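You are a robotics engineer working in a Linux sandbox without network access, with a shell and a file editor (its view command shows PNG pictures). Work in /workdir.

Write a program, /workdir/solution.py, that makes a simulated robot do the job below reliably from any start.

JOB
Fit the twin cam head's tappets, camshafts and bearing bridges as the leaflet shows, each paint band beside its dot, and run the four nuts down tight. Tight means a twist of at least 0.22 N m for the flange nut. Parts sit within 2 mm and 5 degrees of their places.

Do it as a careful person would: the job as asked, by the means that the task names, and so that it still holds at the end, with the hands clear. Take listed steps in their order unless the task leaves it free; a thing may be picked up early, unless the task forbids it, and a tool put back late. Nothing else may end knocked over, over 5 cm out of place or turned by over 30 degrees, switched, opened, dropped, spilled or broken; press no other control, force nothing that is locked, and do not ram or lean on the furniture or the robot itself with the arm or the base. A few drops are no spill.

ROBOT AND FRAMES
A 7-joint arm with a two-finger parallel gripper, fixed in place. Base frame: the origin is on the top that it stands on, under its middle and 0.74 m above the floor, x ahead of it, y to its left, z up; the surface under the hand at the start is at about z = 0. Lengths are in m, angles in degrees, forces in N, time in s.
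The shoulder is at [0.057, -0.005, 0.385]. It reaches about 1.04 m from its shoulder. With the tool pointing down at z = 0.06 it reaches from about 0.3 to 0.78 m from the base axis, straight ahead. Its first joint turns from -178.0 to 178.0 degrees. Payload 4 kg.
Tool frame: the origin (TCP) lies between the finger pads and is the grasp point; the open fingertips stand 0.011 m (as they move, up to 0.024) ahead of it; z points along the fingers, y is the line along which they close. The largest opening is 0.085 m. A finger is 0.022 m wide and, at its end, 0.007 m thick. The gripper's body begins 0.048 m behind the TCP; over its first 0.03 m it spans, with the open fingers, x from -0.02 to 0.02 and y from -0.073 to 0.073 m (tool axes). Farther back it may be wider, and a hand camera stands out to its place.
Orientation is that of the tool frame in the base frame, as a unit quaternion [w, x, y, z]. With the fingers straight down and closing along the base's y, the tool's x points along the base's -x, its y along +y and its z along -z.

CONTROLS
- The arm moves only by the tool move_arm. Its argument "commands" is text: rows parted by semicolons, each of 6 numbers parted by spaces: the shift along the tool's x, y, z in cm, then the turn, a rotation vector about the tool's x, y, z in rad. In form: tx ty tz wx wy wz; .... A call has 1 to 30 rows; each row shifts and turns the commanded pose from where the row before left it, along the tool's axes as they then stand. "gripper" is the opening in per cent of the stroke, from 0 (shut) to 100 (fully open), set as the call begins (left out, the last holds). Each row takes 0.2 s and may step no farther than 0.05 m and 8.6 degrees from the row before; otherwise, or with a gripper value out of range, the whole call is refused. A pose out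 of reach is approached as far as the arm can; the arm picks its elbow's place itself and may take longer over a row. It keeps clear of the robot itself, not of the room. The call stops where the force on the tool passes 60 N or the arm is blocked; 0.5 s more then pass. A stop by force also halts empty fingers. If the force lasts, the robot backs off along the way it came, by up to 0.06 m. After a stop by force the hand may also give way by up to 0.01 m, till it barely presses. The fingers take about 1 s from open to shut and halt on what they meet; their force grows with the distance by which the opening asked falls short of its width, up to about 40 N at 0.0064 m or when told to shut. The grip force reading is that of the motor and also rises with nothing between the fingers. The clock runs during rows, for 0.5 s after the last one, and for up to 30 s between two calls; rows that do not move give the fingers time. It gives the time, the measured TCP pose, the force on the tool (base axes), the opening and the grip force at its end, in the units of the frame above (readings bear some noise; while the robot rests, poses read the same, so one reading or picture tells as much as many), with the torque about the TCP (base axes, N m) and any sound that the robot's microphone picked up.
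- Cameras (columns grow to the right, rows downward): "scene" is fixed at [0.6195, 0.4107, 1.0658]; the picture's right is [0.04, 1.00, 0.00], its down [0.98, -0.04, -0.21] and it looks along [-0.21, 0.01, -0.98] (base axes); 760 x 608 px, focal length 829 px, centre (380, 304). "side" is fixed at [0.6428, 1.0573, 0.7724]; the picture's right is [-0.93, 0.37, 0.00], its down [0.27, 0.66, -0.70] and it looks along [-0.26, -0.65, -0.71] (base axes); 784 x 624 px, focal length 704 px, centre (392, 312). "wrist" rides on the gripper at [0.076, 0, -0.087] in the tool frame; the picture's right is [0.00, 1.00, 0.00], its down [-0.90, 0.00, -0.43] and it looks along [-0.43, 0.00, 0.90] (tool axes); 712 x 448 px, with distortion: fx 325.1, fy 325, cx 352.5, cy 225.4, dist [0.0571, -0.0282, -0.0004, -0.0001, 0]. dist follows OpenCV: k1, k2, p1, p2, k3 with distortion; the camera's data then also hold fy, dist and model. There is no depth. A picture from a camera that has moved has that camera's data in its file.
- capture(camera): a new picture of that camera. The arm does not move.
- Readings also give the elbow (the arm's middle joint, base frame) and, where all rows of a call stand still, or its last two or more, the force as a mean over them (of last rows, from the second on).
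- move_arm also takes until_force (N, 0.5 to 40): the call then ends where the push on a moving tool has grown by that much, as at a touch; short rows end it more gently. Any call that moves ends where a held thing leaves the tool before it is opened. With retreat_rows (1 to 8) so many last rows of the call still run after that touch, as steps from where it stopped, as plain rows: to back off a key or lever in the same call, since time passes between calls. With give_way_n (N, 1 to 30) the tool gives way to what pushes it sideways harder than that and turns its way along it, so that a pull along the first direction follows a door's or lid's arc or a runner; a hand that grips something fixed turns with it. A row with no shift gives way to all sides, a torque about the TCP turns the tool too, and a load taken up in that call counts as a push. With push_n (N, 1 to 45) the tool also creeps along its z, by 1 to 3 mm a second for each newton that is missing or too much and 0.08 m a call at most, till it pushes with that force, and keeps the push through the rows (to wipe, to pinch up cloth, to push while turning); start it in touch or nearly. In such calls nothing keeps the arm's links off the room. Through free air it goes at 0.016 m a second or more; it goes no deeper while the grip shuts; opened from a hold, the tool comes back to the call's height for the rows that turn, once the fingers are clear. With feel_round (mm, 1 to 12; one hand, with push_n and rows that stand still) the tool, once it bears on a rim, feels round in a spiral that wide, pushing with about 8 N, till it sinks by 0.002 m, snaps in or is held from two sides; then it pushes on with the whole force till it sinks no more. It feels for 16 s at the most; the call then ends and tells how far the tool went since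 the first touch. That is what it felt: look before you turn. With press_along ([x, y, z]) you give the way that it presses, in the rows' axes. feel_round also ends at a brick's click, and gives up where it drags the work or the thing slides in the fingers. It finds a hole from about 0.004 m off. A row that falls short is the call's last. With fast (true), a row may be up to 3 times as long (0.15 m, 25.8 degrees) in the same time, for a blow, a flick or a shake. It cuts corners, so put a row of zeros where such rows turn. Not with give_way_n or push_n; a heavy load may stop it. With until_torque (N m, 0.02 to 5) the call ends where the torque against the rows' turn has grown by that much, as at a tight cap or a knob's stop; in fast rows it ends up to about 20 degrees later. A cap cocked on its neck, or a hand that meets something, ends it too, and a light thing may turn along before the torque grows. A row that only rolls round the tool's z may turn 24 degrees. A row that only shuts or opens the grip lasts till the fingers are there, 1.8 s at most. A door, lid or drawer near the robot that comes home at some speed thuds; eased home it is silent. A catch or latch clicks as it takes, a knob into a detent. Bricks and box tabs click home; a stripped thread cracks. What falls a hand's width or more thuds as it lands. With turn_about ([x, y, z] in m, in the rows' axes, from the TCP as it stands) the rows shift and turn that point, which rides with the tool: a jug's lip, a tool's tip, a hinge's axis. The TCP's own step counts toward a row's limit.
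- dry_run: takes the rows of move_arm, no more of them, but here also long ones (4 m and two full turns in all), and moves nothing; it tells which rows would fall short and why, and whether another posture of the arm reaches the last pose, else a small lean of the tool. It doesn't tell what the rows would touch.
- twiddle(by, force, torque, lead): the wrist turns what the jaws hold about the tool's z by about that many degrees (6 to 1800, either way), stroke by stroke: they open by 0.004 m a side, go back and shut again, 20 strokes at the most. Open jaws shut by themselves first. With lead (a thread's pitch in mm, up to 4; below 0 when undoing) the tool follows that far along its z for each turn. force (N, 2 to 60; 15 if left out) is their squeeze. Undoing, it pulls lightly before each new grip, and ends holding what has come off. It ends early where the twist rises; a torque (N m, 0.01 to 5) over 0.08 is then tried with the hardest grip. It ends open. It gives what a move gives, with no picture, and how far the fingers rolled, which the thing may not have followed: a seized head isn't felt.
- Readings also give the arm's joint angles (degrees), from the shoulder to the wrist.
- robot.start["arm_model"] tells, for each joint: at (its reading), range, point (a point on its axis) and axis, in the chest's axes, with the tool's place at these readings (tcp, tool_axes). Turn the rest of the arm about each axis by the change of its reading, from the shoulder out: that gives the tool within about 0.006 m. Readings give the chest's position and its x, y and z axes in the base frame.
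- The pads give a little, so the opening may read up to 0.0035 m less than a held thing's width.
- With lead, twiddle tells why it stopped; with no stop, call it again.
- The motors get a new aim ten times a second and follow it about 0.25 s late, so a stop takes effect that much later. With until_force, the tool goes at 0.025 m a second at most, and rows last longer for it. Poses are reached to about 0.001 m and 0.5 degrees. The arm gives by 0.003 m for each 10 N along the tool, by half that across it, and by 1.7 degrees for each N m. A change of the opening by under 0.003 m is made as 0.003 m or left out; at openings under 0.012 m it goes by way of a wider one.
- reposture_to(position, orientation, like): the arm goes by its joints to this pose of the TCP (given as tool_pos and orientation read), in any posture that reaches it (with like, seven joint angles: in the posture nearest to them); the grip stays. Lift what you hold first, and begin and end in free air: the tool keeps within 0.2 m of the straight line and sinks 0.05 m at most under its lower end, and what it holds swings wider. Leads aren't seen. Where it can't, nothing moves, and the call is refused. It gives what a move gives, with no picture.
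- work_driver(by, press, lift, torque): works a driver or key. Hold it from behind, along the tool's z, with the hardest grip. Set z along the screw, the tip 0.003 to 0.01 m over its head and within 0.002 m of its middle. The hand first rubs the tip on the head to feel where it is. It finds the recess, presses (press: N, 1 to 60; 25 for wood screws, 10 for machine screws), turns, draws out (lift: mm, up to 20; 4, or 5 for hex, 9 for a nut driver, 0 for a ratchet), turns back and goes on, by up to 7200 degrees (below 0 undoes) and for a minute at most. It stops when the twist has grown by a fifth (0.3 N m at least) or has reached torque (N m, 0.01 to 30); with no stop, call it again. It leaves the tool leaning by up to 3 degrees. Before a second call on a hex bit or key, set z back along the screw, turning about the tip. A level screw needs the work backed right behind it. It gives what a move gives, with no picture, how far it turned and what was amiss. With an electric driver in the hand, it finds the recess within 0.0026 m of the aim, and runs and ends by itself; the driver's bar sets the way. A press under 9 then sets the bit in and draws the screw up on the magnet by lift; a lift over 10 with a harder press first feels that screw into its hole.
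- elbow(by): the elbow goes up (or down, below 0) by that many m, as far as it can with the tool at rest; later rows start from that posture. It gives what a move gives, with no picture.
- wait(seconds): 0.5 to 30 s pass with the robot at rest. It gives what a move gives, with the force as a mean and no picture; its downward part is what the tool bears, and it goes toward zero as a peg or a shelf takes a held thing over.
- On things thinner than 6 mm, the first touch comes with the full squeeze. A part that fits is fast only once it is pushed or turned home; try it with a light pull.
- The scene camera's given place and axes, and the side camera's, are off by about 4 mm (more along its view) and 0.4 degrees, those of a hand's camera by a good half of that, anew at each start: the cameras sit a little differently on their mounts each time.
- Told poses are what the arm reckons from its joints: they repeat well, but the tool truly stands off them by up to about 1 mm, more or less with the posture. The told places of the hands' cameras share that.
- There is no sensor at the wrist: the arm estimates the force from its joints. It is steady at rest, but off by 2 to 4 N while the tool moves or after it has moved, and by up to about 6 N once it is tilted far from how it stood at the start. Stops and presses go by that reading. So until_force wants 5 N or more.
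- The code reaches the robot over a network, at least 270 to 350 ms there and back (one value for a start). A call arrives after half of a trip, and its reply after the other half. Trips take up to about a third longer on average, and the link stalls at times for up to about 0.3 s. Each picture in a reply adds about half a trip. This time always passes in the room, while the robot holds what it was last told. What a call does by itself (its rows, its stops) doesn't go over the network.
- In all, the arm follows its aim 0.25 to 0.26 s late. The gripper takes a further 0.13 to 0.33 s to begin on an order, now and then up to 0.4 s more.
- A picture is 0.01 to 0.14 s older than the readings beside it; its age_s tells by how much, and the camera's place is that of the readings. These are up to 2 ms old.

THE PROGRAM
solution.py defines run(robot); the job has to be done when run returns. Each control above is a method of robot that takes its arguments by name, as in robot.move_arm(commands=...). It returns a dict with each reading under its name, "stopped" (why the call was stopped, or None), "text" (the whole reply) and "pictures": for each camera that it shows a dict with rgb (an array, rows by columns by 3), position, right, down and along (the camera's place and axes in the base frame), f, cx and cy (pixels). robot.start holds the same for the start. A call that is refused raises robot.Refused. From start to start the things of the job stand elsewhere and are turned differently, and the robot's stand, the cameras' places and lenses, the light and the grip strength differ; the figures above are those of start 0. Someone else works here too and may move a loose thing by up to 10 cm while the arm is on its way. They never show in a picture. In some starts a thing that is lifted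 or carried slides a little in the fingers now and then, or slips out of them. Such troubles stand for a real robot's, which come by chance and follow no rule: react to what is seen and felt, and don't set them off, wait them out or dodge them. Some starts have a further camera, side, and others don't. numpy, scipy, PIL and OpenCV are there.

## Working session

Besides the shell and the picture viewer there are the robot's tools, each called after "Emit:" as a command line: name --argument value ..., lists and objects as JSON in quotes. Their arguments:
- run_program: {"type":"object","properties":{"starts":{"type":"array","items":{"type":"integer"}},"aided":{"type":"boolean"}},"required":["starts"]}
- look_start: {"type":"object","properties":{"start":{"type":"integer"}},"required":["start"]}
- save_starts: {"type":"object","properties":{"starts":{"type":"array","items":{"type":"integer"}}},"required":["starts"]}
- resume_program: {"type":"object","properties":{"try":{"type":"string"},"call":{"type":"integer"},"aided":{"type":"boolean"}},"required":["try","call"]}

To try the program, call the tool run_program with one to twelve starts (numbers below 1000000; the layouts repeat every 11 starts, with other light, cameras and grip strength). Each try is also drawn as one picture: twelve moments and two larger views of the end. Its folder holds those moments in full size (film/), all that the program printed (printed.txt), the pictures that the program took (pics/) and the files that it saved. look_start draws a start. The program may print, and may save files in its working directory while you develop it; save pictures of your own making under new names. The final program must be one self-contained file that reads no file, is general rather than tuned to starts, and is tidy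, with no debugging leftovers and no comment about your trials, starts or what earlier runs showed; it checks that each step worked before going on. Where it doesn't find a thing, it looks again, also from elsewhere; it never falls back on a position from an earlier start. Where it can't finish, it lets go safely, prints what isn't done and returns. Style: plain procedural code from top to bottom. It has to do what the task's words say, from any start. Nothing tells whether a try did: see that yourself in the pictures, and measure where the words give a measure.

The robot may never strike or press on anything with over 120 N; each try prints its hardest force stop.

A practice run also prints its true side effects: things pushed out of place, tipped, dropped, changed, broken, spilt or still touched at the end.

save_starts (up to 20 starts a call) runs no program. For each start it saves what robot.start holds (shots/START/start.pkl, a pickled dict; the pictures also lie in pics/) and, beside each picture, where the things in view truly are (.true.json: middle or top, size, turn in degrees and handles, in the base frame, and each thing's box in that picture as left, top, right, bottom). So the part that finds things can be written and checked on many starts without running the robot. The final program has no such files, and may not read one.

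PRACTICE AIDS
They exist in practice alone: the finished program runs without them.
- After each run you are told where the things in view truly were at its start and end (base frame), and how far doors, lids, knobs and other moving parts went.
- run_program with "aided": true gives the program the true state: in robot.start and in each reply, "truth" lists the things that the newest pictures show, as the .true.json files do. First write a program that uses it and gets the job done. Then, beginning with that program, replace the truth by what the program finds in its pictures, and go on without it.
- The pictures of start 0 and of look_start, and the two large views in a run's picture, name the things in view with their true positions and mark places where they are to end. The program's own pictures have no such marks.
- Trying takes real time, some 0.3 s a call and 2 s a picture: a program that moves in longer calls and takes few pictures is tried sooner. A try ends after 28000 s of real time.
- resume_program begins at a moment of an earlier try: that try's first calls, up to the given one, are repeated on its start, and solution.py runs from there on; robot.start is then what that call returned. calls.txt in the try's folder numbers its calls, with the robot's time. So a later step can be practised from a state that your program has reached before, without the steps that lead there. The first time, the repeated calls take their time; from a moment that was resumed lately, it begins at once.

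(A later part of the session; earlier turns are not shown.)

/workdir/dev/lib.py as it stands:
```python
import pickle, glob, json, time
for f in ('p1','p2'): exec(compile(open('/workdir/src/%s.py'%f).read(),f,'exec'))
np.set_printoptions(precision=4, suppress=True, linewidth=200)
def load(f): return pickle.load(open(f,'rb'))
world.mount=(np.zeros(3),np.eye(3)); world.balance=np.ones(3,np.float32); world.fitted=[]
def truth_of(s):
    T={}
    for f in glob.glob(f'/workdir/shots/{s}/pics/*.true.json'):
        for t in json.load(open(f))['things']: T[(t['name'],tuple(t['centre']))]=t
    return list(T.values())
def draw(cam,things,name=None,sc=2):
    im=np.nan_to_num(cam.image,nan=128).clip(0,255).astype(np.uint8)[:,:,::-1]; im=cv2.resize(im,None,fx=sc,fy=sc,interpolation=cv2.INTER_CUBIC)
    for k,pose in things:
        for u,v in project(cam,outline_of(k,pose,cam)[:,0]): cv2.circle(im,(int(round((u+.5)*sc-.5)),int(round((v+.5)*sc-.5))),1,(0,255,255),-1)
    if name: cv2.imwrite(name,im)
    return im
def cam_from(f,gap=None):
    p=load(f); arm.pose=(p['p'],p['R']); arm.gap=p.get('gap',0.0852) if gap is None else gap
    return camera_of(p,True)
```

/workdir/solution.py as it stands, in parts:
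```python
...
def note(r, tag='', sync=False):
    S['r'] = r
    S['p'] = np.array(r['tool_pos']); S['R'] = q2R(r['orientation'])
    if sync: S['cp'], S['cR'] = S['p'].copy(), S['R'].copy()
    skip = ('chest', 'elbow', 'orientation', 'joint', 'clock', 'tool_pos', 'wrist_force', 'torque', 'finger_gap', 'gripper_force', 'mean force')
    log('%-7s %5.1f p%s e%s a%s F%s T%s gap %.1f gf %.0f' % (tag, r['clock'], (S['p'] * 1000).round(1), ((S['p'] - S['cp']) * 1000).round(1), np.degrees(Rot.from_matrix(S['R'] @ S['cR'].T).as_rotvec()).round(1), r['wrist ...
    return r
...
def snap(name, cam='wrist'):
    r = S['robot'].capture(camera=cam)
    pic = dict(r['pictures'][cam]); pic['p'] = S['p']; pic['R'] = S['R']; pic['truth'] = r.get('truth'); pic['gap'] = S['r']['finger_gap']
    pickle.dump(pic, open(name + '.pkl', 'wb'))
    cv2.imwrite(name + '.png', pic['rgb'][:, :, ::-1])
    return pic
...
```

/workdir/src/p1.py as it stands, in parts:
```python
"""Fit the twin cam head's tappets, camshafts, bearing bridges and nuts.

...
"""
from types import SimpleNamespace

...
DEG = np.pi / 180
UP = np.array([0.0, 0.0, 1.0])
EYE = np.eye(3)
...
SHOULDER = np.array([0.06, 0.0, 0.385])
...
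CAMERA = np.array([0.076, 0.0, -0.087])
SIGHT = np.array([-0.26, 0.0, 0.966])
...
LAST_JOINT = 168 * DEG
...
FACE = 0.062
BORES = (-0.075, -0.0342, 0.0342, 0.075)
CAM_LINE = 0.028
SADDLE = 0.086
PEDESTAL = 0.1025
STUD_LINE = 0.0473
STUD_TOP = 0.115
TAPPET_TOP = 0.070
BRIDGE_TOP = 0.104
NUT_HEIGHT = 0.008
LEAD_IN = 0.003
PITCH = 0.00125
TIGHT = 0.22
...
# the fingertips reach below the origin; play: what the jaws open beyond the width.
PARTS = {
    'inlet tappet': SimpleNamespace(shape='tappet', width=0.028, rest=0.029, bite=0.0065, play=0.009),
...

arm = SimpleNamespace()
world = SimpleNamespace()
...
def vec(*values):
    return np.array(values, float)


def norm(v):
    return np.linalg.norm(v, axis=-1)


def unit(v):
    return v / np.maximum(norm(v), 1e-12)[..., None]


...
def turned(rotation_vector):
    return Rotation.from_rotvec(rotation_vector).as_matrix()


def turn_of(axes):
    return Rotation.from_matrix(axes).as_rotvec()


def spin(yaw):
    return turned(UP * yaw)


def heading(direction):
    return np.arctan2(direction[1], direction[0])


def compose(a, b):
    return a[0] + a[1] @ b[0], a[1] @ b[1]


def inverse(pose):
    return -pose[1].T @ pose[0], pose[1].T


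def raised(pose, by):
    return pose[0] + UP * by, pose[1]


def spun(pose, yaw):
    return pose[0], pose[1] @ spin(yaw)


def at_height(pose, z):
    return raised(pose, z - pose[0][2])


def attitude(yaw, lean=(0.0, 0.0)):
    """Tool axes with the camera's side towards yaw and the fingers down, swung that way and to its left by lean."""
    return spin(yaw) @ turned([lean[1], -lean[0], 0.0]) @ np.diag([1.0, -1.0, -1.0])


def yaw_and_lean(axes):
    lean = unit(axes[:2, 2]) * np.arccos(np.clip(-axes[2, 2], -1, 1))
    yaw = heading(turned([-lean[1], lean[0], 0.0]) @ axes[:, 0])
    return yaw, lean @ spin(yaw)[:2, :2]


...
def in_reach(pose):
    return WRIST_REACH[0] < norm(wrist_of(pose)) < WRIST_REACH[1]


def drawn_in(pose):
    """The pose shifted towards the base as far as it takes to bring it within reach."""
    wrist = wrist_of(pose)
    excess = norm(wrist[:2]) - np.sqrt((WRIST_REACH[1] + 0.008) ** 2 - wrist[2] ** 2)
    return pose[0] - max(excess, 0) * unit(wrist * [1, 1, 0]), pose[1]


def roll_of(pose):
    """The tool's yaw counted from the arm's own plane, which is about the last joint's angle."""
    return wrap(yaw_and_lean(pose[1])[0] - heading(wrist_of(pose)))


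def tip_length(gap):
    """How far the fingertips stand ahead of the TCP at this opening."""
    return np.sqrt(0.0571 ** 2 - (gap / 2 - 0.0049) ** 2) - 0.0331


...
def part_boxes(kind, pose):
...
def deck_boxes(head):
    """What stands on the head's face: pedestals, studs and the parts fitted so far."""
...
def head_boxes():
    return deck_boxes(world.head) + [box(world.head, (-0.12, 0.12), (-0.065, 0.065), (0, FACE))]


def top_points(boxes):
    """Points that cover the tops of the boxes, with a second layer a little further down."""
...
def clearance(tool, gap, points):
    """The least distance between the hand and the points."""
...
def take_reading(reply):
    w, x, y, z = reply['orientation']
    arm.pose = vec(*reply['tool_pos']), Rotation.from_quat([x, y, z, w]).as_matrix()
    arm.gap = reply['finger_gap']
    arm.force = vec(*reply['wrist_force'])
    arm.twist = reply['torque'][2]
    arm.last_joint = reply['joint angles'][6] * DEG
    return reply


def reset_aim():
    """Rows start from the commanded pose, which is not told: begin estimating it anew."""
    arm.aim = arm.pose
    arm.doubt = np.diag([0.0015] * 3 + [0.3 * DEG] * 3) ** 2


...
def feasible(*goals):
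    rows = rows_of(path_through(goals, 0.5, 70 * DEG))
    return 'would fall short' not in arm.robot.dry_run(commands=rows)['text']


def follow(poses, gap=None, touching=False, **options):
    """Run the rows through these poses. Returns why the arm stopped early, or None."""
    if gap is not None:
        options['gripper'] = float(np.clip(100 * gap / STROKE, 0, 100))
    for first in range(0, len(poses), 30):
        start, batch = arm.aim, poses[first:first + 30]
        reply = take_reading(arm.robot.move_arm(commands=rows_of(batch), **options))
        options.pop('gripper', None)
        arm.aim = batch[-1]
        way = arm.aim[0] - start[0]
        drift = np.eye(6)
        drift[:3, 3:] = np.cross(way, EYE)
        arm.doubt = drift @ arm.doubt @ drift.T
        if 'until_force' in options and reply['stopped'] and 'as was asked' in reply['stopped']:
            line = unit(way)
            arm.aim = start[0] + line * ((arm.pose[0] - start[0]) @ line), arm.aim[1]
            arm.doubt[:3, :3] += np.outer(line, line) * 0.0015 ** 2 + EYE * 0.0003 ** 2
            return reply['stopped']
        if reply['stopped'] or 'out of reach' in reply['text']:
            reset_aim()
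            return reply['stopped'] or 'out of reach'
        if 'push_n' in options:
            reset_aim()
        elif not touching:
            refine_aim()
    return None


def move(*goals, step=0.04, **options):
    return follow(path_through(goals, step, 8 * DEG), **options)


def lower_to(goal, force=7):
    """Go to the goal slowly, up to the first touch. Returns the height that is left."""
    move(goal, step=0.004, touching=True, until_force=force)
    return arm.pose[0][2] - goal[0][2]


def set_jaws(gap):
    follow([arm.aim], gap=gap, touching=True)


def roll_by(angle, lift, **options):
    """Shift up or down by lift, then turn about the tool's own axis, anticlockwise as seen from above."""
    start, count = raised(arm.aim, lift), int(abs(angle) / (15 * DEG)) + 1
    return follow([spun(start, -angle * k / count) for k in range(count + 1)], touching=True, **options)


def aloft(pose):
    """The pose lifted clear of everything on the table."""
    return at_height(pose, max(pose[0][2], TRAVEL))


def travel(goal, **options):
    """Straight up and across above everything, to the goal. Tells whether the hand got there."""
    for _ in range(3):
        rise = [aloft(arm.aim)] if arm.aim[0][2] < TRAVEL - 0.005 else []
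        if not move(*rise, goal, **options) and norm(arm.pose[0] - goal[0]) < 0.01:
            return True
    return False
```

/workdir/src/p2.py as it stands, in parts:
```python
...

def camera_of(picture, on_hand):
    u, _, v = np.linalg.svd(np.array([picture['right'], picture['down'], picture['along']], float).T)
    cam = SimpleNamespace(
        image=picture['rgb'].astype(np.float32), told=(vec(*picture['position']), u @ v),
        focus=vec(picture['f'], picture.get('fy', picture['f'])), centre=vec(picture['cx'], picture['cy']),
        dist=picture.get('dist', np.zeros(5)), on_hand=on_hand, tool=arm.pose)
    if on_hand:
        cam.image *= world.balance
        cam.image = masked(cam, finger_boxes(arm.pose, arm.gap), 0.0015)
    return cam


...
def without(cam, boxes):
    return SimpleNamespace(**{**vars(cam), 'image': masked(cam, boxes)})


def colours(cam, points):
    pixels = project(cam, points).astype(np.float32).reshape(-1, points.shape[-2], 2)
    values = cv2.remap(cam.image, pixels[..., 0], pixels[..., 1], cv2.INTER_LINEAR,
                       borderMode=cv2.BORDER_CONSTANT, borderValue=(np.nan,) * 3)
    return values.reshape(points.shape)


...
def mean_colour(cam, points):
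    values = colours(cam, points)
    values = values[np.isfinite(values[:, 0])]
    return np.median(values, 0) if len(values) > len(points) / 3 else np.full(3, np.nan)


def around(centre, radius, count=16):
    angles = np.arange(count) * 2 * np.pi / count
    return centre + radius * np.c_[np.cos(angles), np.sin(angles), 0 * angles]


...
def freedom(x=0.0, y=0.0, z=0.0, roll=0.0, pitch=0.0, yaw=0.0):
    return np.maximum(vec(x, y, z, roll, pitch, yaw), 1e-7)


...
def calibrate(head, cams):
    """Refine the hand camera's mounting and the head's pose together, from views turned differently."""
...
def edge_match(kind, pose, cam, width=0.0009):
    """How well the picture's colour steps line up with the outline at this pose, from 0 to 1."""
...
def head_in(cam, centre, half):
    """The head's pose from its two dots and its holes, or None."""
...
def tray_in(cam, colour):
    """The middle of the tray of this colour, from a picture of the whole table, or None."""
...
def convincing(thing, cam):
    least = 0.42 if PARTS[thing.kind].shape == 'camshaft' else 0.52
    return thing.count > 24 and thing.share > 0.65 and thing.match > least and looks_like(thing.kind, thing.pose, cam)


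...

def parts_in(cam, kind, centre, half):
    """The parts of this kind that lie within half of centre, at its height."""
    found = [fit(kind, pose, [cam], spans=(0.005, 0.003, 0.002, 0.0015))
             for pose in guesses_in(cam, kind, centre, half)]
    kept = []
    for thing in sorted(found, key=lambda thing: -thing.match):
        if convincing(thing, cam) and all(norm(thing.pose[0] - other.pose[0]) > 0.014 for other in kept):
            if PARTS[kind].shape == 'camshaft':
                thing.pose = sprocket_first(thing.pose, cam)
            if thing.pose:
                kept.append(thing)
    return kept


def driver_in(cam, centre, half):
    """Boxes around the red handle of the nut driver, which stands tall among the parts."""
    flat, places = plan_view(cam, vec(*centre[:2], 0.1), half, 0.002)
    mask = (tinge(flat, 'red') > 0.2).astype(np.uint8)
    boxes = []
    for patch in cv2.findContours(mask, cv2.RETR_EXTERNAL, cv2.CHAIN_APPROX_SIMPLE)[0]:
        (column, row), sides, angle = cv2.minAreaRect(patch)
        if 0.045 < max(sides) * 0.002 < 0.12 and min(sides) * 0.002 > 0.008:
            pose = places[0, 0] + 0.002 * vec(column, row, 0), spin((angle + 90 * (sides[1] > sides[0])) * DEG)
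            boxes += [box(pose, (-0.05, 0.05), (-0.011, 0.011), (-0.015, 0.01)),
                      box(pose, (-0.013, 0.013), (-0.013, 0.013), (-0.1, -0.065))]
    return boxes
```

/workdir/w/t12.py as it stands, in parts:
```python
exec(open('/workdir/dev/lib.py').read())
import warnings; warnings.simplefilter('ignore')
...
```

```bash
cd /workdir && cat > src/p3.py <<'E'


# ---------------------------------------------------------------- finding things

def viewpoint(target, distance, roll):
    """A pose in reach from which the hand camera has the target in the middle of its clear view."""
    for lean in np.arange(0, 60, 4) * DEG:
        axes = attitude(heading(target - SHOULDER) + roll, lean * vec(np.cos(roll), -np.sin(roll)))
        pose = aloft((target - axes @ (CAMERA + distance * SIGHT), axes))
        if in_reach(pose):
            break
    return drawn_in(pose)


def look_at(target, distance, roll=None):
    if roll is None:
        roll = np.clip(arm.last_joint, -140 * DEG, 140 * DEG)
    travel(viewpoint(target, distance, roll))
    return snapshot()


def search_spots(near):
    """Places all over the work area, nearest first."""
    spots = [SHOULDER * [1, 1, 0] + radius * spin(angle * DEG)[:, 0]
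             for radius, apart in ((0.38, 30), (0.62, 20)) for angle in range(-50, 131, apart)]
    return sorted(spots, key=lambda spot: norm(spot - near))


def head_spots():
    if world.head:
        yield world.head[0]
    seen = head_in(snapshot('scene'), vec(0.3, 0.2, 0), 0.65)
    if seen:
        yield seen[0]
    yield from search_spots((seen or world.head or arm.pose)[0])


def find_head():
    """Look for the head where it was, then where the fixed camera has it, then everywhere."""
    for spot in head_spots():
        for roll in (None, 0.0):
            cam = look_at(vec(*spot[:2], FACE), 0.28, roll)
            seen = head_in(without(cam, held_boxes()), spot, 0.22)
            if seen:
                world.head = seen
                return True
    return False


def held_boxes():
    return part_boxes(world.kind, compose(arm.pose, world.held)) if world.held else []


def track_head(cam):
    """Update the head's pose from a picture. Tells whether it showed about where it was."""
    cam = without(cam, deck_boxes(world.head) + held_boxes())
    seen = fit('head', world.head, [cam], spans=(0.005, 0.003, 0.002, 0.0012))
    if seen.count < 25 or seen.share < 0.6 or seen.match < 0.42:
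        return False
    world.head = seen.pose
    return True


def learn_camera():
    """Measure how the hand camera sits on its mount, and its colour cast, from three views of the head."""
    for _ in range(3):
        if not find_head():
            return False
        first = 1 if arm.last_joint > 0 else -1
        cams = [look_at(world.head[0] + FACE * UP, 0.21, first * roll * DEG) for roll in (120, 0, -120)]
        mount = world.mount
        world.head = calibrate(world.head, cams)
        checks = [fit('head', world.head, [without(cam, deck_boxes(world.head))]) for cam in cams]
        if all(check.share > 0.65 and norm(check.shift[:3]) < 0.001 for check in checks):
            metal = np.nanmean([mean_colour(cam, around(world.head[0] + FACE * UP, 0.012)) for cam in cams], 0)
            world.balance = (metal.mean() / metal).astype(np.float32)
            return True
        world.mount = mount
    return False


def in_plain_view(cam, point):
    return np.isfinite(colours(cam, around(point, 0.018))).all()


def survey(spot, kinds):
    """Look down on a spot and note the loose parts and the driver around it."""
    cam = without(look_at(vec(*spot[:2], 0.02), 0.33), head_boxes())
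    found = [thing for kind in kinds for thing in parts_in(cam, kind, vec(*spot[:2], PARTS[kind].rest), 0.2)]
    world.loose = found + [
        old for old in world.loose
        if not (old.kind in kinds and np.abs(old.pose[0] - spot)[:2].max() < 0.17 and in_plain_view(cam, old.pose[0]))
        and all(norm(old.pose[0] - new.pose[0]) > 0.014 for new in found)]
    world.driver = driver_in(cam, spot, 0.22) or world.driver


def loose(kind):
    return [thing for thing in world.loose if thing.kind == kind]


def survey_tray(colour):
    spot = world.trays[colour]
    if spot is not None:
        survey(spot, [kind for kind, part in PARTS.items() if part.tray == colour])


def find_trays():
    cam = snapshot('scene')
    for colour in world.trays:
        spot = tray_in(cam, colour)
        if spot is not None:
            world.trays[colour] = spot


def find_part(kind, near):
    """Search for a loose part of this kind: where it was last, on its tray, then everywhere."""
    if near is not None:
        survey(near, PARTS)
    if not loose(kind):
        find_trays()
        survey_tray(PARTS[kind].tray)
    for spot in search_spots(arm.pose[0] if near is None else near):
        if not loose(kind):
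            survey(spot, PARTS)
    return bool(loose(kind))


# ---------------------------------------------------------------- planning

def opening(kind):
    return PARTS[kind].width + PARTS[kind].play


def grips_of(kind):
    """Poses of the tool in a part's own frame, each with the price of its lean."""
    part = PARTS[kind]
    shaft = part.shape == 'camshaft'
    for pitch in np.arange(-24, 25, 3) * DEG:
        for roll in np.arange(-36, 37, 3) * DEG if shaft else [0.0]:
            for side in (0, np.pi) if shaft else [0.0]:
                bite = part.bite - (0 if shaft else 0.004 * abs(np.tan(pitch)))
                axes = attitude(side, (pitch, 0))
                position = vec(0.008 * shaft, 0, -bite) - tip_length(part.width) * axes[:, 2]
                rolled = turned([roll, 0, 0])
                yield (rolled @ position, rolled @ axes), 14 * np.hypot(pitch, roll)


def alike(kind, pose):
    """The poses in which the part would look the same."""
    count = {'tappet': 24, 'nut': 6, 'bridge': 2, 'camshaft': 1}[PARTS[kind].shape]
    return [spun(pose, k * 2 * np.pi / count) for k in range(count)]


def workable(tool):
    return in_reach(tool) and in_reach(aloft(tool)) and abs(roll_of(tool)) < 160 * DEG


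def room_at(tool, kind, points):
    return min(clearance(raised(tool, up), opening(kind), points) for up in (0, 0.012, 0.025))


def plan_for(thing, place):
    """The cheapest way to take the thing and set it at the place on the head, or None."""
    kind = thing.kind
    others = [part for other in world.loose if other is not thing for part in part_boxes(other.kind, other.pose)]
    clutter, deck = top_points(others + world.driver + head_boxes()), top_points(deck_boxes(world.head))
    places = alike('tappet' if kind == 'nut' else kind, place)
    options = []
    for grip, price in grips_of(kind):
        takes = [(pose, compose(pose, grip)) for pose in alike(kind, thing.pose)]
        takes = [(pose, tool, roll_of(tool)) for pose, tool in takes if workable(tool)]
        puts = [(pose, compose(world.head, compose(pose, grip))) for pose in places] if takes else []
        for put, tool in puts:
            if workable(tool):
                view = -min(put[0] @ unit(tool[1][:, 0] @ world.head[1] * [1, 1, 0]) * -1, 0.0)
                roll = roll_of(tool)
                options += [(price + 25 * view + 0.5 * (abs(first - arm.last_joint) + abs(roll - first)),
                             grip, take, take_tool, put, tool) for take, take_tool, first in takes]
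    rooms, refused = {}, set()
    for least in (0.004, 0.002, 0.0005):
        for _, grip, take, take_tool, put, put_tool in sorted(options, key=lambda option: option[0]):
            ends = (put_tool, deck), (take_tool, clutter)
            for tool, points in ends:
                if id(tool) not in rooms:
                    rooms[id(tool)] = room_at(tool, kind, points)
            if any(rooms[id(tool)] < least or id(tool) in refused for tool, _ in ends):
                continue
            refused.update(id(tool) for tool, _ in ends if not feasible(aloft(tool), raised(tool, -0.005)))
            if not any(id(tool) in refused for tool, _ in ends):
                return SimpleNamespace(grip=grip, take=take, put=put)
    return None


# ---------------------------------------------------------------- picking and placing

def holding():
    return arm.gap > PARTS[world.kind].width - 0.005


def pick(thing, plan):
    """Take the thing as planned. Tells whether it is in the hand."""
    kind, pose, cams = thing.kind, plan.take, []
    free = freedom(x=0.005, y=0.005, z=0.0005, yaw=0.05 * (PARTS[kind].shape != 'tappet'))
    if not travel(aloft(compose(pose, plan.grip))):
        return False
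    for height in (0.036, 0.0):
        cams.append(snapshot())
        seen = fit(kind, pose, cams, free, (0.006, 0.003, 0.002, 0.0012))
        if not convincing(seen, cams[-1]) or norm(seen.shift[:3]) > 0.008:
            return False
        pose = seen.pose
        if height and move(raised(compose(pose, plan.grip), height)):
            return False
    if lower_to(compose(pose, plan.grip)) > 0.003:
        return False
    set_jaws(0)
    if abs(arm.gap - PARTS[kind].width) > 0.0025:
        set_jaws(opening(kind))
        return False
    world.kind, world.held = kind, compose(inverse(arm.pose), pose)
    return True


def measure_held(cam):
    """Update where the part sits in the fingers."""
    free = freedom(x=0.002, y=0.0003, z=0.0005, pitch=0.005)
    seen = fit(world.kind, compose(cam.tool, world.held), [cam], free)
    if seen.count > 10 and seen.share > 0.6:
        world.held = compose(inverse(cam.tool), seen.pose)


def tool_for(put):
    return compose(compose(world.head, put), inverse(world.held))


def insert(put, entry, slack):
    """Lower the held part to its place from entry above it. Tells whether it came to within slack."""
    for _ in range(3):
        if not travel(aloft(tool_for(put))) or not holding():
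            return False
        cam = snapshot()
        measure_held(cam)
        if not track_head(cam):
            if find_head():
                continue
            return False
        move(raised(tool_for(put), entry + 0.012))
        cam = snapshot()
        if not holding():
            return False
        measure_held(cam)
        if not track_head(cam):
            continue
        goal = tool_for(put)
        move(raised(goal, entry + 0.005))
        if lower_to(goal, 8) < slack or lower_to(goal, 14) < slack:
            return True
    return False


def let_go():
    set_jaws(opening(world.kind))
    world.held = None
    move(raised(arm.aim, 0.035))


def height_over(kind, place):
    """How far a part stands above its place on the head, or None if it does not show there."""
    cam = snapshot()
    world.fitted.append((kind, place))
    track_head(cam)
    world.fitted.pop()
    free = freedom(x=0.0003, y=0.0003, z=0.005, yaw=1.0 * (kind == 'nut'))
    seen = fit(kind, compose(world.head, place), [cam], free, (0.006, 0.003, 0.002, 0.0012))
    return seen.shift[2] if seen.count > 15 and seen.share > 0.55 else None


def fit_part(kind, place, entry, slack):
    """Fetch a loose part of this kind and set it at its place on the head."""
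    near = None
    for _ in range(5):
        if not loose(kind) and not find_part(kind, near):
            return False
        if abs(arm.gap - opening(kind)) > 0.002:
            set_jaws(opening(kind))
        thing = min(loose(kind), key=lambda thing: norm(thing.pose[0] - world.head[0]))
        near, plan = thing.pose[0], plan_for(thing, place)
        world.loose.remove(thing)
        if plan and pick(thing, plan):
            inserted = insert(plan.put, entry, slack)
            if inserted:
                let_go()
                if height_over(kind, plan.put) is not None:
                    world.fitted.append((kind, plan.put))
                    return True
            elif holding():
                tool = compose(plan.take, inverse(world.held))
                travel(aloft(tool))
                move(raised(tool, 0.036))
                lower_to(tool)
                let_go()
            world.held = None
        survey(near, PARTS)
    return False


# ---------------------------------------------------------------- the nuts

def find_nut(guess, cams):
    free = freedom(x=0.003, y=0.003, z=0.001, yaw=0.3)
    guess = max((spun(guess, yaw * DEG) for yaw in range(0, 60, 6)), key=lambda pose: edge_match('nut', pose, cams[-1]))
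    seen = fit('nut', guess, cams, free, (0.002, 0.0015, 0.0012, 0.001))
    return seen.pose if seen.count > 25 and seen.share > 0.55 else None


def grip_on(nut, joint):
    """The tool's pose on two flats of the nut, with the last joint just short of this angle."""
    yaw = yaw_and_lean(arm.aim[1])[0] + joint - arm.last_joint
    yaw -= (yaw - heading(nut[1][:, 0])) % (60 * DEG)
    return nut[0] + UP * (tip_length(PARTS['nut'].width) - PARTS['nut'].bite + 0.0005), attitude(yaw)


def run_down(place):
    """Turn the nut down its stud, stroke by stroke, and tighten it. Tells whether it is tight."""
    nut = compose(world.head, place)
    move(raised(grip_on(nut, arm.last_joint + 30 * DEG), 0.004))
    for _ in range(14):
        cams = [snapshot()]
        roll_by(LAST_JOINT - 30 * DEG - arm.last_joint, 0)
        cams.append(snapshot())
        nut = find_nut(nut, cams)
        if nut is None:
            return False
        move(grip_on(nut, LAST_JOINT))
        set_jaws(0)
        before = arm.last_joint
        seated = roll_by(-LAST_JOINT - before, -0.001, until_torque=0.2)
        angle = arm.last_joint - before
        nut = spun(raised(nut, PITCH * angle / (2 * np.pi)), angle)
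        set_jaws(opening('nut'))
        move(raised(arm.aim, 0.004))
        if seated:
            break
    cams = [snapshot()]
    roll_by(-np.sign(arm.last_joint) * 90 * DEG, 0)
    cams.append(snapshot())
    nut = find_nut(nut, cams)
    if nut is None:
        return False
    move(grip_on(nut, arm.last_joint + 30 * DEG))
    set_jaws(0)
    rest, gap, twist = arm.twist, arm.gap, 0.0
    for _ in range(30):
        roll_by(-3 * DEG, 0)
        twist = max(twist, arm.twist - rest)
        if twist > 0.42 or arm.gap > gap + 0.001:
            break
    set_jaws(opening('nut'))
    move(raised(arm.aim, 0.035))
    return twist > TIGHT


# ---------------------------------------------------------------- the job

def steps():
    """The leaflet's steps: the part, its place on the head, from how high it slides in, and the slack."""
    sides = ('inlet', CAM_LINE), ('exhaust', -CAM_LINE)
    for side, y in sides:
        for x in BORES:
            yield side + ' tappet', (vec(x, y, TAPPET_TOP + 0.001), EYE), 0.016, 0.003
    for side, y in sides:
        yield side + ' camshaft', (vec(0, y, SADDLE), EYE), 0.014, 0.0015
    for x in (-PEDESTAL, PEDESTAL):
        yield 'bridge', (vec(x, 0, BRIDGE_TOP), spin(90 * DEG)), 0.029, 0.002
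    for x in (-PEDESTAL, PEDESTAL):
        for y in (-STUD_LINE, STUD_LINE):
            yield 'nut', (vec(x, y, STUD_TOP - LEAD_IN + NUT_HEIGHT - 0.001), EYE), 0.004, 0.0025


def do_job(todo):
    if not learn_camera():
        return
    find_trays()
    for colour in ('green', 'blue'):
        survey_tray(colour)
    while todo:
        kind, place, entry, slack = todo[0]
        if not fit_part(kind, place, entry, slack) or kind == 'nut' and not run_down(place):
            return
        todo.pop(0)


def run(robot):
    arm.robot = robot
    take_reading(robot.start)
    reset_aim()
    vars(world).update(head=None, fitted=[], loose=[], driver=[], trays={'blue': None, 'green': None},
                       kind=None, held=None, mount=(np.zeros(3), EYE), balance=np.ones(3, np.float32))
    todo = list(steps())
    do_job(todo)
    move(at_height(arm.aim, 0.25))
    for kind, place, _, _ in todo:
        print('Not done: the %s at x = %.0f mm, y = %.0f mm on the head.' % (kind, *1000 * place[0][:2]))
E
python3 - <<'E'
s=open('/workdir/src/p1.py').read()
a=s.index('PARTS = {'); b=s.index('arm = SimpleNamespace()')
s=s[:a]+'''Part = namedtuple('Part', 'shape tray width rest bite play')
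PARTS = {
    'inlet tappet': Part('tappet', 'blue', width=0.028, rest=0.029, bite=0.0065, play=0.009),
    'exhaust tappet': Part('tappet', 'blue', width=0.024, rest=0.029, bite=0.0065, play=0.009),
    'inlet camshaft': Part('camshaft', 'green', width=0.020, rest=0.032, bite=0.007, play=0.008),
    'exhaust camshaft': Part('camshaft', 'green', width=0.020, rest=0.032, bite=0.007, play=0.008),
    'bridge': Part('bridge', 'green', width=0.016, rest=0.023, bite=0.008, play=0.006),
    'nut': Part('nut', 'blue', width=0.013, rest=0.019, bite=0.0045, play=0.008),
}

'''+s[b:]
s=s.replace("from types import","from collections import namedtuple\nfrom types import")
open('/workdir/src/p1.py','w').write(s)
E
cat > dev/tail.py <<'E'


# ================================================================ development only
import pickle, time, traceback, warnings, sys
warnings.simplefilter('ignore')
np.set_printoptions(precision=1, suppress=True, linewidth=220)
DEV = SimpleNamespace(log=None, n=0, pic=0, clock=0, depth=0, replay=False)
def log(*a):
    print('  ' * DEV.depth + ' '.join(str(x) for x in a), file=DEV.log, flush=True)
def show(v):
    if isinstance(v, tuple) and len(v) == 2 and isinstance(v[1], np.ndarray) and v[1].shape == (3, 3):
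        if v[1][2, 2] < 0:
            y, l = yaw_and_lean(v[1]); return '<%s y%.1f l%s>' % (v[0] * 1000, y / DEG, l / DEG)
        return '<%s y%.1f>' % (v[0] * 1000, heading(v[1][:, 0]) / DEG)
    if isinstance(v, SimpleNamespace):
        if hasattr(v, 'share'):
            return '{%s %s n%d s%.2f m%.2f d%s %s}' % (v.kind, show(v.pose), v.count, v.share, v.match, v.shift[:3] * 1000, v.shift[3:] / DEG)
        if hasattr(v, 'image'): return 'pic%s' % getattr(v, 'n', '?')
        return '{' + ' '.join('%s=%s' % (k, show(x)) for k, x in vars(v).items()) + '}'
    if isinstance(v, np.ndarray): return str(v * 1000)
    if isinstance(v, (float, np.floating)): return '%.4f' % v
    if isinstance(v, dict): return '..'
    if isinstance(v, list): return '[' + ' '.join(show(x) for x in v[:4]) + ']'
    return str(v)
class Spy:
    def __init__(self, robot):
        self.robot = robot; self.start = robot.start; self.Refused = robot.Refused
        self.f = open('replies.pkl', 'wb') if not DEV.replay else None
        self.keep('start', {}, robot.start)
    def keep(self, name, kw, r):
        if self.f:
            q = dict(r); q['pictures'] = {k: dict(p, rgb=cv2.imencode('.png', p['rgb'], [cv2.IMWRITE_PNG_COMPRESSION, 1])[1]) for k, p in (r.get('pictures') or {}).items()}
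            pickle.dump((name, kw, q), self.f); self.f.flush()
    def __getattr__(self, name):
        def call(**kw):
            r = getattr(self.robot, name)(**kw); DEV.n += 1
            self.keep(name, kw, r)
            if name == 'dry_run':
                if 'every row is in reach' not in r['text']: log('#%d dry' % DEV.n, r['text'][:90].replace('\n', ' '))
                return r
            DEV.clock = r['clock']; DEV.last = r
            if name == 'capture': DEV.pic += 1
            return r
        return call
_follow = follow
def follow(poses, **kw):
    out = _follow(poses, **kw); r = DEV.last
    skip = ('chest', 'elbow', 'orientation', 'joint', 'clock', 'tool_pos', 'wrist_force', 'torque', 'finger_gap', 'gripper_force', 'mean force')
    log('#%d t%.1f %dr %s e%s F%s T%.2f g%.1f/%.0f j7 %.0f' % (DEV.n, r['clock'], len(poses), show(arm.pose), (arm.pose[0] - poses[-1][0]) * 1000, arm.force, arm.twist, arm.gap * 1000, r['gripper_force'], arm.last_joint / DEG),
        ' '.join('%s=%s' % (k, show(v)) for k, v in kw.items() if k != 'touching'), ' ; '.join(l[:110] for l in r['text'].split('\n') if not l.startswith(skip)))
    return out
_snapshot = snapshot
def snapshot(name='wrist'):
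    before = arm.pose
    cam = _snapshot(name); cam.n = DEV.n
    log('#%d pic %s settle%s e%s' % (DEV.n, name, (arm.pose[0] - before[0]) * 1000, (arm.pose[0] - arm.aim[0]) * 1000))
    if not DEV.replay:
        pickle.dump((DEV.n, {k: v for k, v in vars(world).items()}, {k: v for k, v in vars(arm).items() if k != 'robot'}), DEV.states); DEV.states.flush()
    return cam
def traced(name, enter=True):
    f = globals()[name]
    def g(*a, **kw):
        caller = sys._getframe(1).f_code.co_name
        if name == 'fit' and caller in ('<listcomp>', 'parts_in', 'head_in'): return f(*a, **kw)
        if enter: log('>', name, *[show(x) for x in a]); DEV.depth += 1
        try: out = f(*a, **kw)
        finally: DEV.depth -= enter
        if name in ('parts_in', 'driver_in') and not out: return out
        log('<', name, caller if name == 'fit' else '', show(out))
        return out
    globals()[name] = g
for _n in TRACE_ENTER: traced(_n)
for _n in TRACE_EXIT: traced(_n, False)
_run = run
def run(robot):
    DEV.log = DEV.log or open('log.txt', 'w'); t0 = time.time()
    if not DEV.replay: DEV.states = open('states.pkl', 'wb')
    try:
        _run(Spy(robot))
    except Exception:
        log(traceback.format_exc()); print(traceback.format_exc()[-600:])
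    log('END mount', world.mount[0] * 1000, turn_of(world.mount[1]) / DEG * 10, 'balance', world.balance * 100)
    print('robot time %.0f, calls %d, pics %d, real %.0f' % (DEV.clock, DEV.n, DEV.pic, time.time() - t0))
E
cat > dev/build.py <<'E'
import sys,re
src=''.join(open('/workdir/src/%s.py'%f).read() for f in ('p1','p2','p3'))
def dev_source(extra=''):
    names=set(re.findall(r'^def (\w+)',src,re.M))
    enter=[n for n in 'learn_camera find_head survey find_part fit_part pick insert run_down tighten put_back seat recover stand_up'.split() if n in names]
    exit_=[n for n in 'fit parts_in plan_for head_in tray_in calibrate height_over find_nut lower_to'.split() if n in names]
    return src+'\nTRACE_ENTER=%r\nTRACE_EXIT=%r\n'%(enter,exit_)+open('/workdir/dev/tail.py').read()+extra
if __name__=='__main__':
    if sys.argv[1:]==['final']: out=src
    else: out=dev_source(''.join('\n'+open(f).read() for f in sys.argv[1:]))
    compile(out,'solution','exec'); open('/workdir/solution.py','w').write(out); print(len(out.split('\n')),'lines')
E
cat > dev/x_short.py <<'E'
_steps=steps
def steps():
    s=list(_steps()); return [s[0],s[6]]
E
python3 dev/build.py dev/x_short.py
```

```text
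1231 lines
```

```bash
cd /workdir && python3 - <<'E'
s=open('src/p3.py').read()
s=s.replace("view = -min(put[0] @ unit(tool[1][:, 0] @ world.head[1] * [1, 1, 0]) * -1, 0.0)","view = max(put[0][:2] @ (tool[1][:, 0] @ world.head[1])[:2], 0.0)")
open('src/p3.py','w').write(s)
E
python3 dev/build.py dev/x_short.py
```

```text
1231 lines
```

Emit:
run_program --starts '[0,2]'

```text
start 0: the program ran to its end; ended at 1 s after 1 calls; force stops 0; side effects: none; picture: runs/012_start0/film.png
truly, at the start (base frame, m): twin cam head middle [0.41, 0.368, 0.058], turned 11.0 degrees; inlet tappet middle [0.333, 0.043, 0.017], turned 96.0 degrees; inlet tappet middle [0.327, 0.092, 0.017], turned 96.0 degrees; inlet tappet middle [0.322, 0.142, 0.017], turned 96.0 degrees; inlet tappet middle [0.316, 0.192, 0.017], turned 96.0 degrees; inlet camshaft middle [0.302, 0.682, 0.032], turned 89.0 degrees; exhaust tappet middle [0.387, 0.049, 0.017], turned 96.0 degrees; exhaust tappet middle [0.382, 0.098, 0.017], turned 96.0 degrees; exhaust tappet middle [0.376, 0.148, 0.017], turned 96.0 degrees; exhaust tappet middle [0.371, 0.198, 0.017], turned 96.0 degrees; exhaust camshaft middle [0.358, 0.681, 0.032], turned 89.0 degrees; bearing bridge middle [0.397, 0.635, 0.014], turned -1.0 degrees; bearing bridge middle [0.431, 0.634, 0.014], turned -1.0 degrees; flange nut middle [0.442, 0.055, 0.015], turned 96.0 degrees; flange nut middle [0.437, 0.104, 0.015], turned 96.0 degrees; flange nut middle [0.431, 0.154, 0.015], turned 96.0 degrees
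truly, at the end (base frame, m): twin cam head middle [0.41, 0.368, 0.058], turned 11.0 degrees; inlet tappet middle [0.333, 0.043, 0.017], turned 96.0 degrees; inlet tappet middle [0.327, 0.092, 0.017], turned 96.0 degrees; inlet tappet middle [0.322, 0.142, 0.017], turned 96.0 degrees; inlet tappet middle [0.316, 0.192, 0.017], turned 96.0 degrees; inlet camshaft middle [0.302, 0.682, 0.032], turned 89.0 degrees; exhaust tappet middle [0.387, 0.049, 0.017], turned 96.0 degrees; exhaust tappet middle [0.382, 0.098, 0.017], turned 96.0 degrees; exhaust tappet middle [0.376, 0.148, 0.017], turned 96.0 degrees; exhaust tappet middle [0.371, 0.198, 0.017], turned 96.0 degrees; exhaust camshaft middle [0.358, 0.681, 0.032], turned 89.0 degrees; bearing bridge middle [0.397, 0.635, 0.014], turned -1.0 degrees; bearing bridge middle [0.431, 0.634, 0.014], turned -1.0 degrees; flange nut middle [0.442, 0.055, 0.015], turned 96.0 degrees; flange nut middle [0.437, 0.104, 0.015], turned 96.0 degrees; flange nut middle [0.431, 0.154, 0.015], turned 96.0 degrees
", line 777, in find_head
    for spot in head_spots():
                ~~~~~~~~~~^^
  File "solution.py", line 769, in head_spots
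    seen = head_in(snapshot('scene'), vec(0.3, 0.2, 0), 0.65)
                   ~~~~~~~~^^^^^^^^^
  File "solution.py", line 1198, in snapshot
    cam = _snapshot(name); cam.n = DEV.n
  File "solution.py", line 367, in snapshot
    reply = take_reading(arm.robot.capture(camera=name))
                         ~~~~~~~~~~~~~~~~~^^^^^^^^^^^^^
  File "solution.py", line 1184, in call
    DEV.clock = r['clock']; DEV.last = r
                ~^^^^^^^^^
KeyError: 'clock'

robot time 0, calls 1, pics 0, real 2

start 2: the program ran to its end; ended at 1 s after 1 calls; force stops 0; side effects: none; picture: runs/012_start2/film.png
truly, at the start (base frame, m): twin cam head middle [0.343, 0.312, 0.058], turned 169.0 degrees; inlet tappet middle [0.736, 0.28, 0.017], turned -167.0 degrees; inlet tappet middle [0.688, 0.269, 0.017], turned -167.0 degrees; inlet tappet middle [0.639, 0.258, 0.017], turned -167.0 degrees; inlet tappet middle [0.59, 0.246, 0.017], turned -167.0 degrees; inlet camshaft middle [0.036, 0.265, 0.032], turned 172.0 degrees; exhaust tappet middle [0.724, 0.334, 0.017], turned -167.0 degrees; exhaust tappet middle [0.675, 0.323, 0.017], turned -167.0 degrees; exhaust tappet middle [0.627, 0.311, 0.017], turned -167.0 degrees; exhaust tappet middle [0.578, 0.3, 0.017], turned -167.0 degrees; exhaust camshaft middle [0.043, 0.32, 0.032], turned 172.0 degrees; bearing bridge middle [0.094, 0.353, 0.014], turned 82.0 degrees; bearing bridge middle [0.099, 0.387, 0.014], turned 82.0 degrees; flange nut middle [0.711, 0.388, 0.015], turned -167.0 degrees; flange nut middle [0.663, 0.376, 0.015], turned -167.0 degrees; flange nut middle [0.614, 0.365, 0.015], turned -167.0 degrees
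truly, at the end (base frame, m): twin cam head middle [0.343, 0.312, 0.058], turned 169.0 degrees; inlet tappet middle [0.736, 0.28, 0.017], turned -167.0 degrees; inlet tappet middle [0.688, 0.269, 0.017], turned -167.0 degrees; inlet tappet middle [0.639, 0.258, 0.017], turned -167.0 degrees; inlet tappet middle [0.59, 0.246, 0.017], turned -167.0 degrees; inlet camshaft middle [0.036, 0.265, 0.032], turned 172.0 degrees; exhaust tappet middle [0.724, 0.334, 0.017], turned -167.0 degrees; exhaust tappet middle [0.675, 0.323, 0.017], turned -167.0 degrees; exhaust tappet middle [0.627, 0.311, 0.017], turned -167.0 degrees; exhaust tappet middle [0.578, 0.3, 0.017], turned -167.0 degrees; exhaust camshaft middle [0.043, 0.32, 0.032], turned 172.0 degrees; bearing bridge middle [0.094, 0.353, 0.014], turned 82.0 degrees; bearing bridge middle [0.099, 0.387, 0.014], turned 82.0 degrees; flange nut middle [0.711, 0.388, 0.015], turned -167.0 degrees; flange nut middle [0.663, 0.376, 0.015], turned -167.0 degrees; flange nut middle [0.614, 0.365, 0.015], turned -167.0 degrees
", line 777, in find_head
    for spot in head_spots():
                ~~~~~~~~~~^^
  File "solution.py", line 769, in head_spots
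    seen = head_in(snapshot('scene'), vec(0.3, 0.2, 0), 0.65)
                   ~~~~~~~~^^^^^^^^^
  File "solution.py", line 1198, in snapshot
    cam = _snapshot(name); cam.n = DEV.n
  File "solution.py", line 367, in snapshot
    reply = take_reading(arm.robot.capture(camera=name))
                         ~~~~~~~~~~~~~~~~~^^^^^^^^^^^^^
  File "solution.py", line 1184, in call
    DEV.clock = r['clock']; DEV.last = r
                ~^^^^^^^^^
KeyError: 'clock'

robot time 0, calls 1, pics 0, real 2
```

```bash
cd /workdir && cat >> dev/lib.py <<'E'
def stream(f):
    out=[]
    with open(f,'rb') as h:
        while True:
            try: out.append(pickle.load(h))
            except EOFError: return out
E
python3 - <<'E'
exec(open('/workdir/dev/lib.py').read())
R=stream('runs/012_start0/replies.pkl')
print(R[1][2].keys(),R[1][2]['text'],{k:v for k,v in R[1][2]['pictures']['scene'].items() if k!='rgb'})
print(R[0][2].keys(),{k:v for k,v in R[0][2]['pictures']['wrist'].items() if k!='rgb'})
s=open('src/p2.py').read()
s=s.replace('''def camera_of(picture, on_hand):
    u, _, v = np.linalg.svd(np.array([picture['right'], picture['down'], picture['along']], float).T)
    cam = SimpleNamespace(
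        image=picture['rgb'].astype(np.float32), told=(vec(*picture['position']), u @ v),
''','''def told_pose(picture):
    u, _, v = np.linalg.svd(np.array([picture['right'], picture['down'], picture['along']], float).T)
    return vec(*picture['position']), u @ v


def camera_of(picture, on_hand):
    cam = SimpleNamespace(
        image=picture['rgb'].astype(np.float32), told=told_pose(picture),
''')
s=s.replace('''    reply = take_reading(arm.robot.capture(camera=name))
    return camera_of(reply['pictures'][name], name == 'wrist')
''','''    picture = arm.robot.capture(camera=name)['pictures'][name]
    if name == 'wrist':
        arm.pose = compose(told_pose(picture), inverse(arm.camera))
    return camera_of(picture, name == 'wrist')
''')
open('src/p2.py','w').write(s)
s=open('src/p3.py').read()
s=s.replace("    reset_aim()\n    vars(world)","    reset_aim()\n    arm.camera = compose(inverse(arm.pose), told_pose(robot.start['pictures']['wrist']))\n    vars(world)")
open('src/p3.py','w').write(s)
s=open('dev/tail.py').read()
s=s.replace("            DEV.clock = r['clock']; DEV.last = r\n            if name == 'capture': DEV.pic += 1\n","            if name == 'capture': DEV.pic += 1\n            else: DEV.clock = r['clock']; DEV.last = r\n")
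open('dev/tail.py','w').write(s)
E
cat > dev/fake.py <<'E'
"""Kinematic smoke test: replays recorded pictures is not possible here, so this only checks syntax paths."""
E
rm dev/fake.py; python3 dev/build.py dev/x_short.py
```

```text
dict_keys(['stopped', 'text', 'taken', 'pictures']) taken {'position': array([0.6195, 0.4107, 1.0658]), 'right': array([0.037 , 0.9993, 0.    ]), 'down': array([ 0.9773, -0.0362, -0.2085]), 'along': array([-0.2084,  0.0077, -0.978 ]), 'f': 829.1, 'cx': 380.0, 'cy': 304.0, 'age_s': 0.047}
dict_keys(['stopped', 'text', 'clock', 'tool_pos', 'orientation', 'wrist_force', 'torque', 'finger_gap', 'gripper_force', 'joint angles', 'elbow', 'chest position', 'chest axes', 'pictures', 'arm_model']) {'position': array([0.3748, 0.0922, 0.4437]), 'right': array([-0.    ,  1.    ,  0.0005]), 'down': array([ 0.9015, -0.0002,  0.4328]), 'along': array([ 0.4328,  0.0005, -0.9015]), 'f': 325.1, 'cx': 352.5, 'cy': 225.4, 'fy': 325.0, 'dist': array([ 0.0571, -0.0282, -0.0004, -0.0001,  0.    ]), 'model': 'radial', 'age_s': 0.025}
1238 lines
```

Emit:
run_program --starts '[0,2]'

```text
start 0: the program ran to its end; ended at 29 s after 17 calls; force stops 0; side effects: none; picture: runs/013_start0/film.png
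truly, at the start (base frame, m): twin cam head middle [0.41, 0.368, 0.058], turned 11.0 degrees; inlet tappet middle [0.333, 0.043, 0.017], turned 96.0 degrees; inlet tappet middle [0.327, 0.092, 0.017], turned 96.0 degrees; inlet tappet middle [0.322, 0.142, 0.017], turned 96.0 degrees; inlet tappet middle [0.316, 0.192, 0.017], turned 96.0 degrees; inlet camshaft middle [0.302, 0.682, 0.032], turned 89.0 degrees; exhaust tappet middle [0.387, 0.049, 0.017], turned 96.0 degrees; exhaust tappet middle [0.382, 0.098, 0.017], turned 96.0 degrees; exhaust tappet middle [0.376, 0.148, 0.017], turned 96.0 degrees; exhaust tappet middle [0.371, 0.198, 0.017], turned 96.0 degrees; exhaust camshaft middle [0.358, 0.681, 0.032], turned 89.0 degrees; bearing bridge middle [0.397, 0.635, 0.014], turned -1.0 degrees; bearing bridge middle [0.431, 0.634, 0.014], turned -1.0 degrees; flange nut middle [0.442, 0.055, 0.015], turned 96.0 degrees; flange nut middle [0.437, 0.104, 0.015], turned 96.0 degrees; flange nut middle [0.431, 0.154, 0.015], turned 96.0 degrees
truly, at the end (base frame, m): twin cam head middle [0.41, 0.368, 0.058], turned 11.0 degrees; inlet tappet middle [0.333, 0.043, 0.017], turned 96.0 degrees; inlet tappet middle [0.327, 0.092, 0.017], turned 96.0 degrees; inlet tappet middle [0.322, 0.142, 0.017], turned 96.0 degrees; inlet tappet middle [0.316, 0.192, 0.017], turned 96.0 degrees; inlet camshaft middle [0.302, 0.682, 0.032], turned 89.0 degrees; exhaust tappet middle [0.387, 0.049, 0.017], turned 96.0 degrees; exhaust tappet middle [0.382, 0.098, 0.017], turned 96.0 degrees; exhaust tappet middle [0.376, 0.148, 0.017], turned 96.0 degrees; exhaust tappet middle [0.371, 0.198, 0.017], turned 96.0 degrees; exhaust camshaft middle [0.358, 0.681, 0.032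], turned 89.0 degrees; bearing bridge middle [0.397, 0.635, 0.014], turned -1.0 degrees; bearing bridge middle [0.431, 0.634, 0.014], turned -1.0 degrees; flange nut middle [0.442, 0.055, 0.015], turned 96.0 degrees; flange nut middle [0.437, 0.104, 0.015], turned 96.0 degrees; flange nut middle [0.431, 0.154, 0.015], turned 96.0 degrees
run
    _run(Spy(robot))
    ~~~~^^^^^^^^^^^^
  File "solution.py", line 1144, in run
    do_job(todo)
    ~~~~~~^^^^^^
  File "solution.py", line 1131, in do_job
    if not fit_part(kind, place, entry, slack) or kind == 'nut' and not run_down(place):
           ~~~~~~~~^^^^^^^^^^^^^^^^^^^^^^^^^^^
  File "solution.py", line 1216, in g
    try: out = f(*a, **kw)
               ~^^^^^^^^^^
  File "solution.py", line 1031, in fit_part
    world.loose.remove(thing)
    ~~~~~~~~~~~~~~~~~~^^^^^^^
ValueError: The truth value of an array with more than one element is ambiguous. Use a.any() or a.all()

robot time 28, calls 17, pics 8, real 33

start 2: the program ran to its end; ended at 31 s after 17 calls; force stops 0; side effects: none; picture: runs/013_start2/film.png
truly, at the start (base frame, m): twin cam head middle [0.343, 0.312, 0.058], turned 169.0 degrees; inlet tappet middle [0.736, 0.28, 0.017], turned -167.0 degrees; inlet tappet middle [0.688, 0.269, 0.017], turned -167.0 degrees; inlet tappet middle [0.639, 0.258, 0.017], turned -167.0 degrees; inlet tappet middle [0.59, 0.246, 0.017], turned -167.0 degrees; inlet camshaft middle [0.036, 0.265, 0.032], turned 172.0 degrees; exhaust tappet middle [0.724, 0.334, 0.017], turned -167.0 degrees; exhaust tappet middle [0.675, 0.323, 0.017], turned -167.0 degrees; exhaust tappet middle [0.627, 0.311, 0.017], turned -167.0 degrees; exhaust tappet middle [0.578, 0.3, 0.017], turned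 -167.0 degrees; exhaust camshaft middle [0.043, 0.32, 0.032], turned 172.0 degrees; bearing bridge middle [0.094, 0.353, 0.014], turned 82.0 degrees; bearing bridge middle [0.099, 0.387, 0.014], turned 82.0 degrees; flange nut middle [0.711, 0.388, 0.015], turned -167.0 degrees; flange nut middle [0.663, 0.376, 0.015], turned -167.0 degrees; flange nut middle [0.614, 0.365, 0.015], turned -167.0 degrees
truly, at the end (base frame, m): twin cam head middle [0.343, 0.312, 0.058], turned 169.0 degrees; inlet tappet middle [0.736, 0.28, 0.017], turned -167.0 degrees; inlet tappet middle [0.688, 0.269, 0.017], turned -167.0 degrees; inlet tappet middle [0.639, 0.258, 0.017], turned -167.0 degrees; inlet tappet middle [0.59, 0.246, 0.017], turned -167.0 degrees; inlet camshaft middle [0.036, 0.265, 0.032], turned 172.0 degrees; exhaust tappet middle [0.724, 0.334, 0.017], turned -167.0 degrees; exhaust tappet middle [0.675, 0.323, 0.017], turned -167.0 degrees; exhaust tappet middle [0.627, 0.311, 0.017], turned -167.0 degrees; exhaust tappet middle [0.578, 0.3, 0.017], turned -167.0 degrees; exhaust camshaft middle [0.043, 0.32, 0.032], turned 172.0 degrees; bearing bridge middle [0.094, 0.353, 0.014], turned 82.0 degrees; bearing bridge middle [0.099, 0.387, 0.014], turned 82.0 degrees; flange nut middle [0.711, 0.388, 0.015], turned -167.0 degrees; flange nut middle [0.663, 0.376, 0.015], turned -167.0 degrees; flange nut middle [0.614, 0.365, 0.015], turned -167.0 degrees
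run
    _run(Spy(robot))
    ~~~~^^^^^^^^^^^^
  File "solution.py", line 1144, in run
    do_job(todo)
    ~~~~~~^^^^^^
  File "solution.py", line 1131, in do_job
    if not fit_part(kind, place, entry, slack) or kind == 'nut' and not run_down(place):
           ~~~~~~~~^^^^^^^^^^^^^^^^^^^^^^^^^^^
  File "solution.py", line 1216, in g
    try: out = f(*a, **kw)
               ~^^^^^^^^^^
  File "solution.py", line 1031, in fit_part
    world.loose.remove(thing)
    ~~~~~~~~~~~~~~~~~~^^^^^^^
ValueError: The truth value of an array with more than one element is ambiguous. Use a.any() or a.all()

robot time 30, calls 17, pics 8, real 34
```

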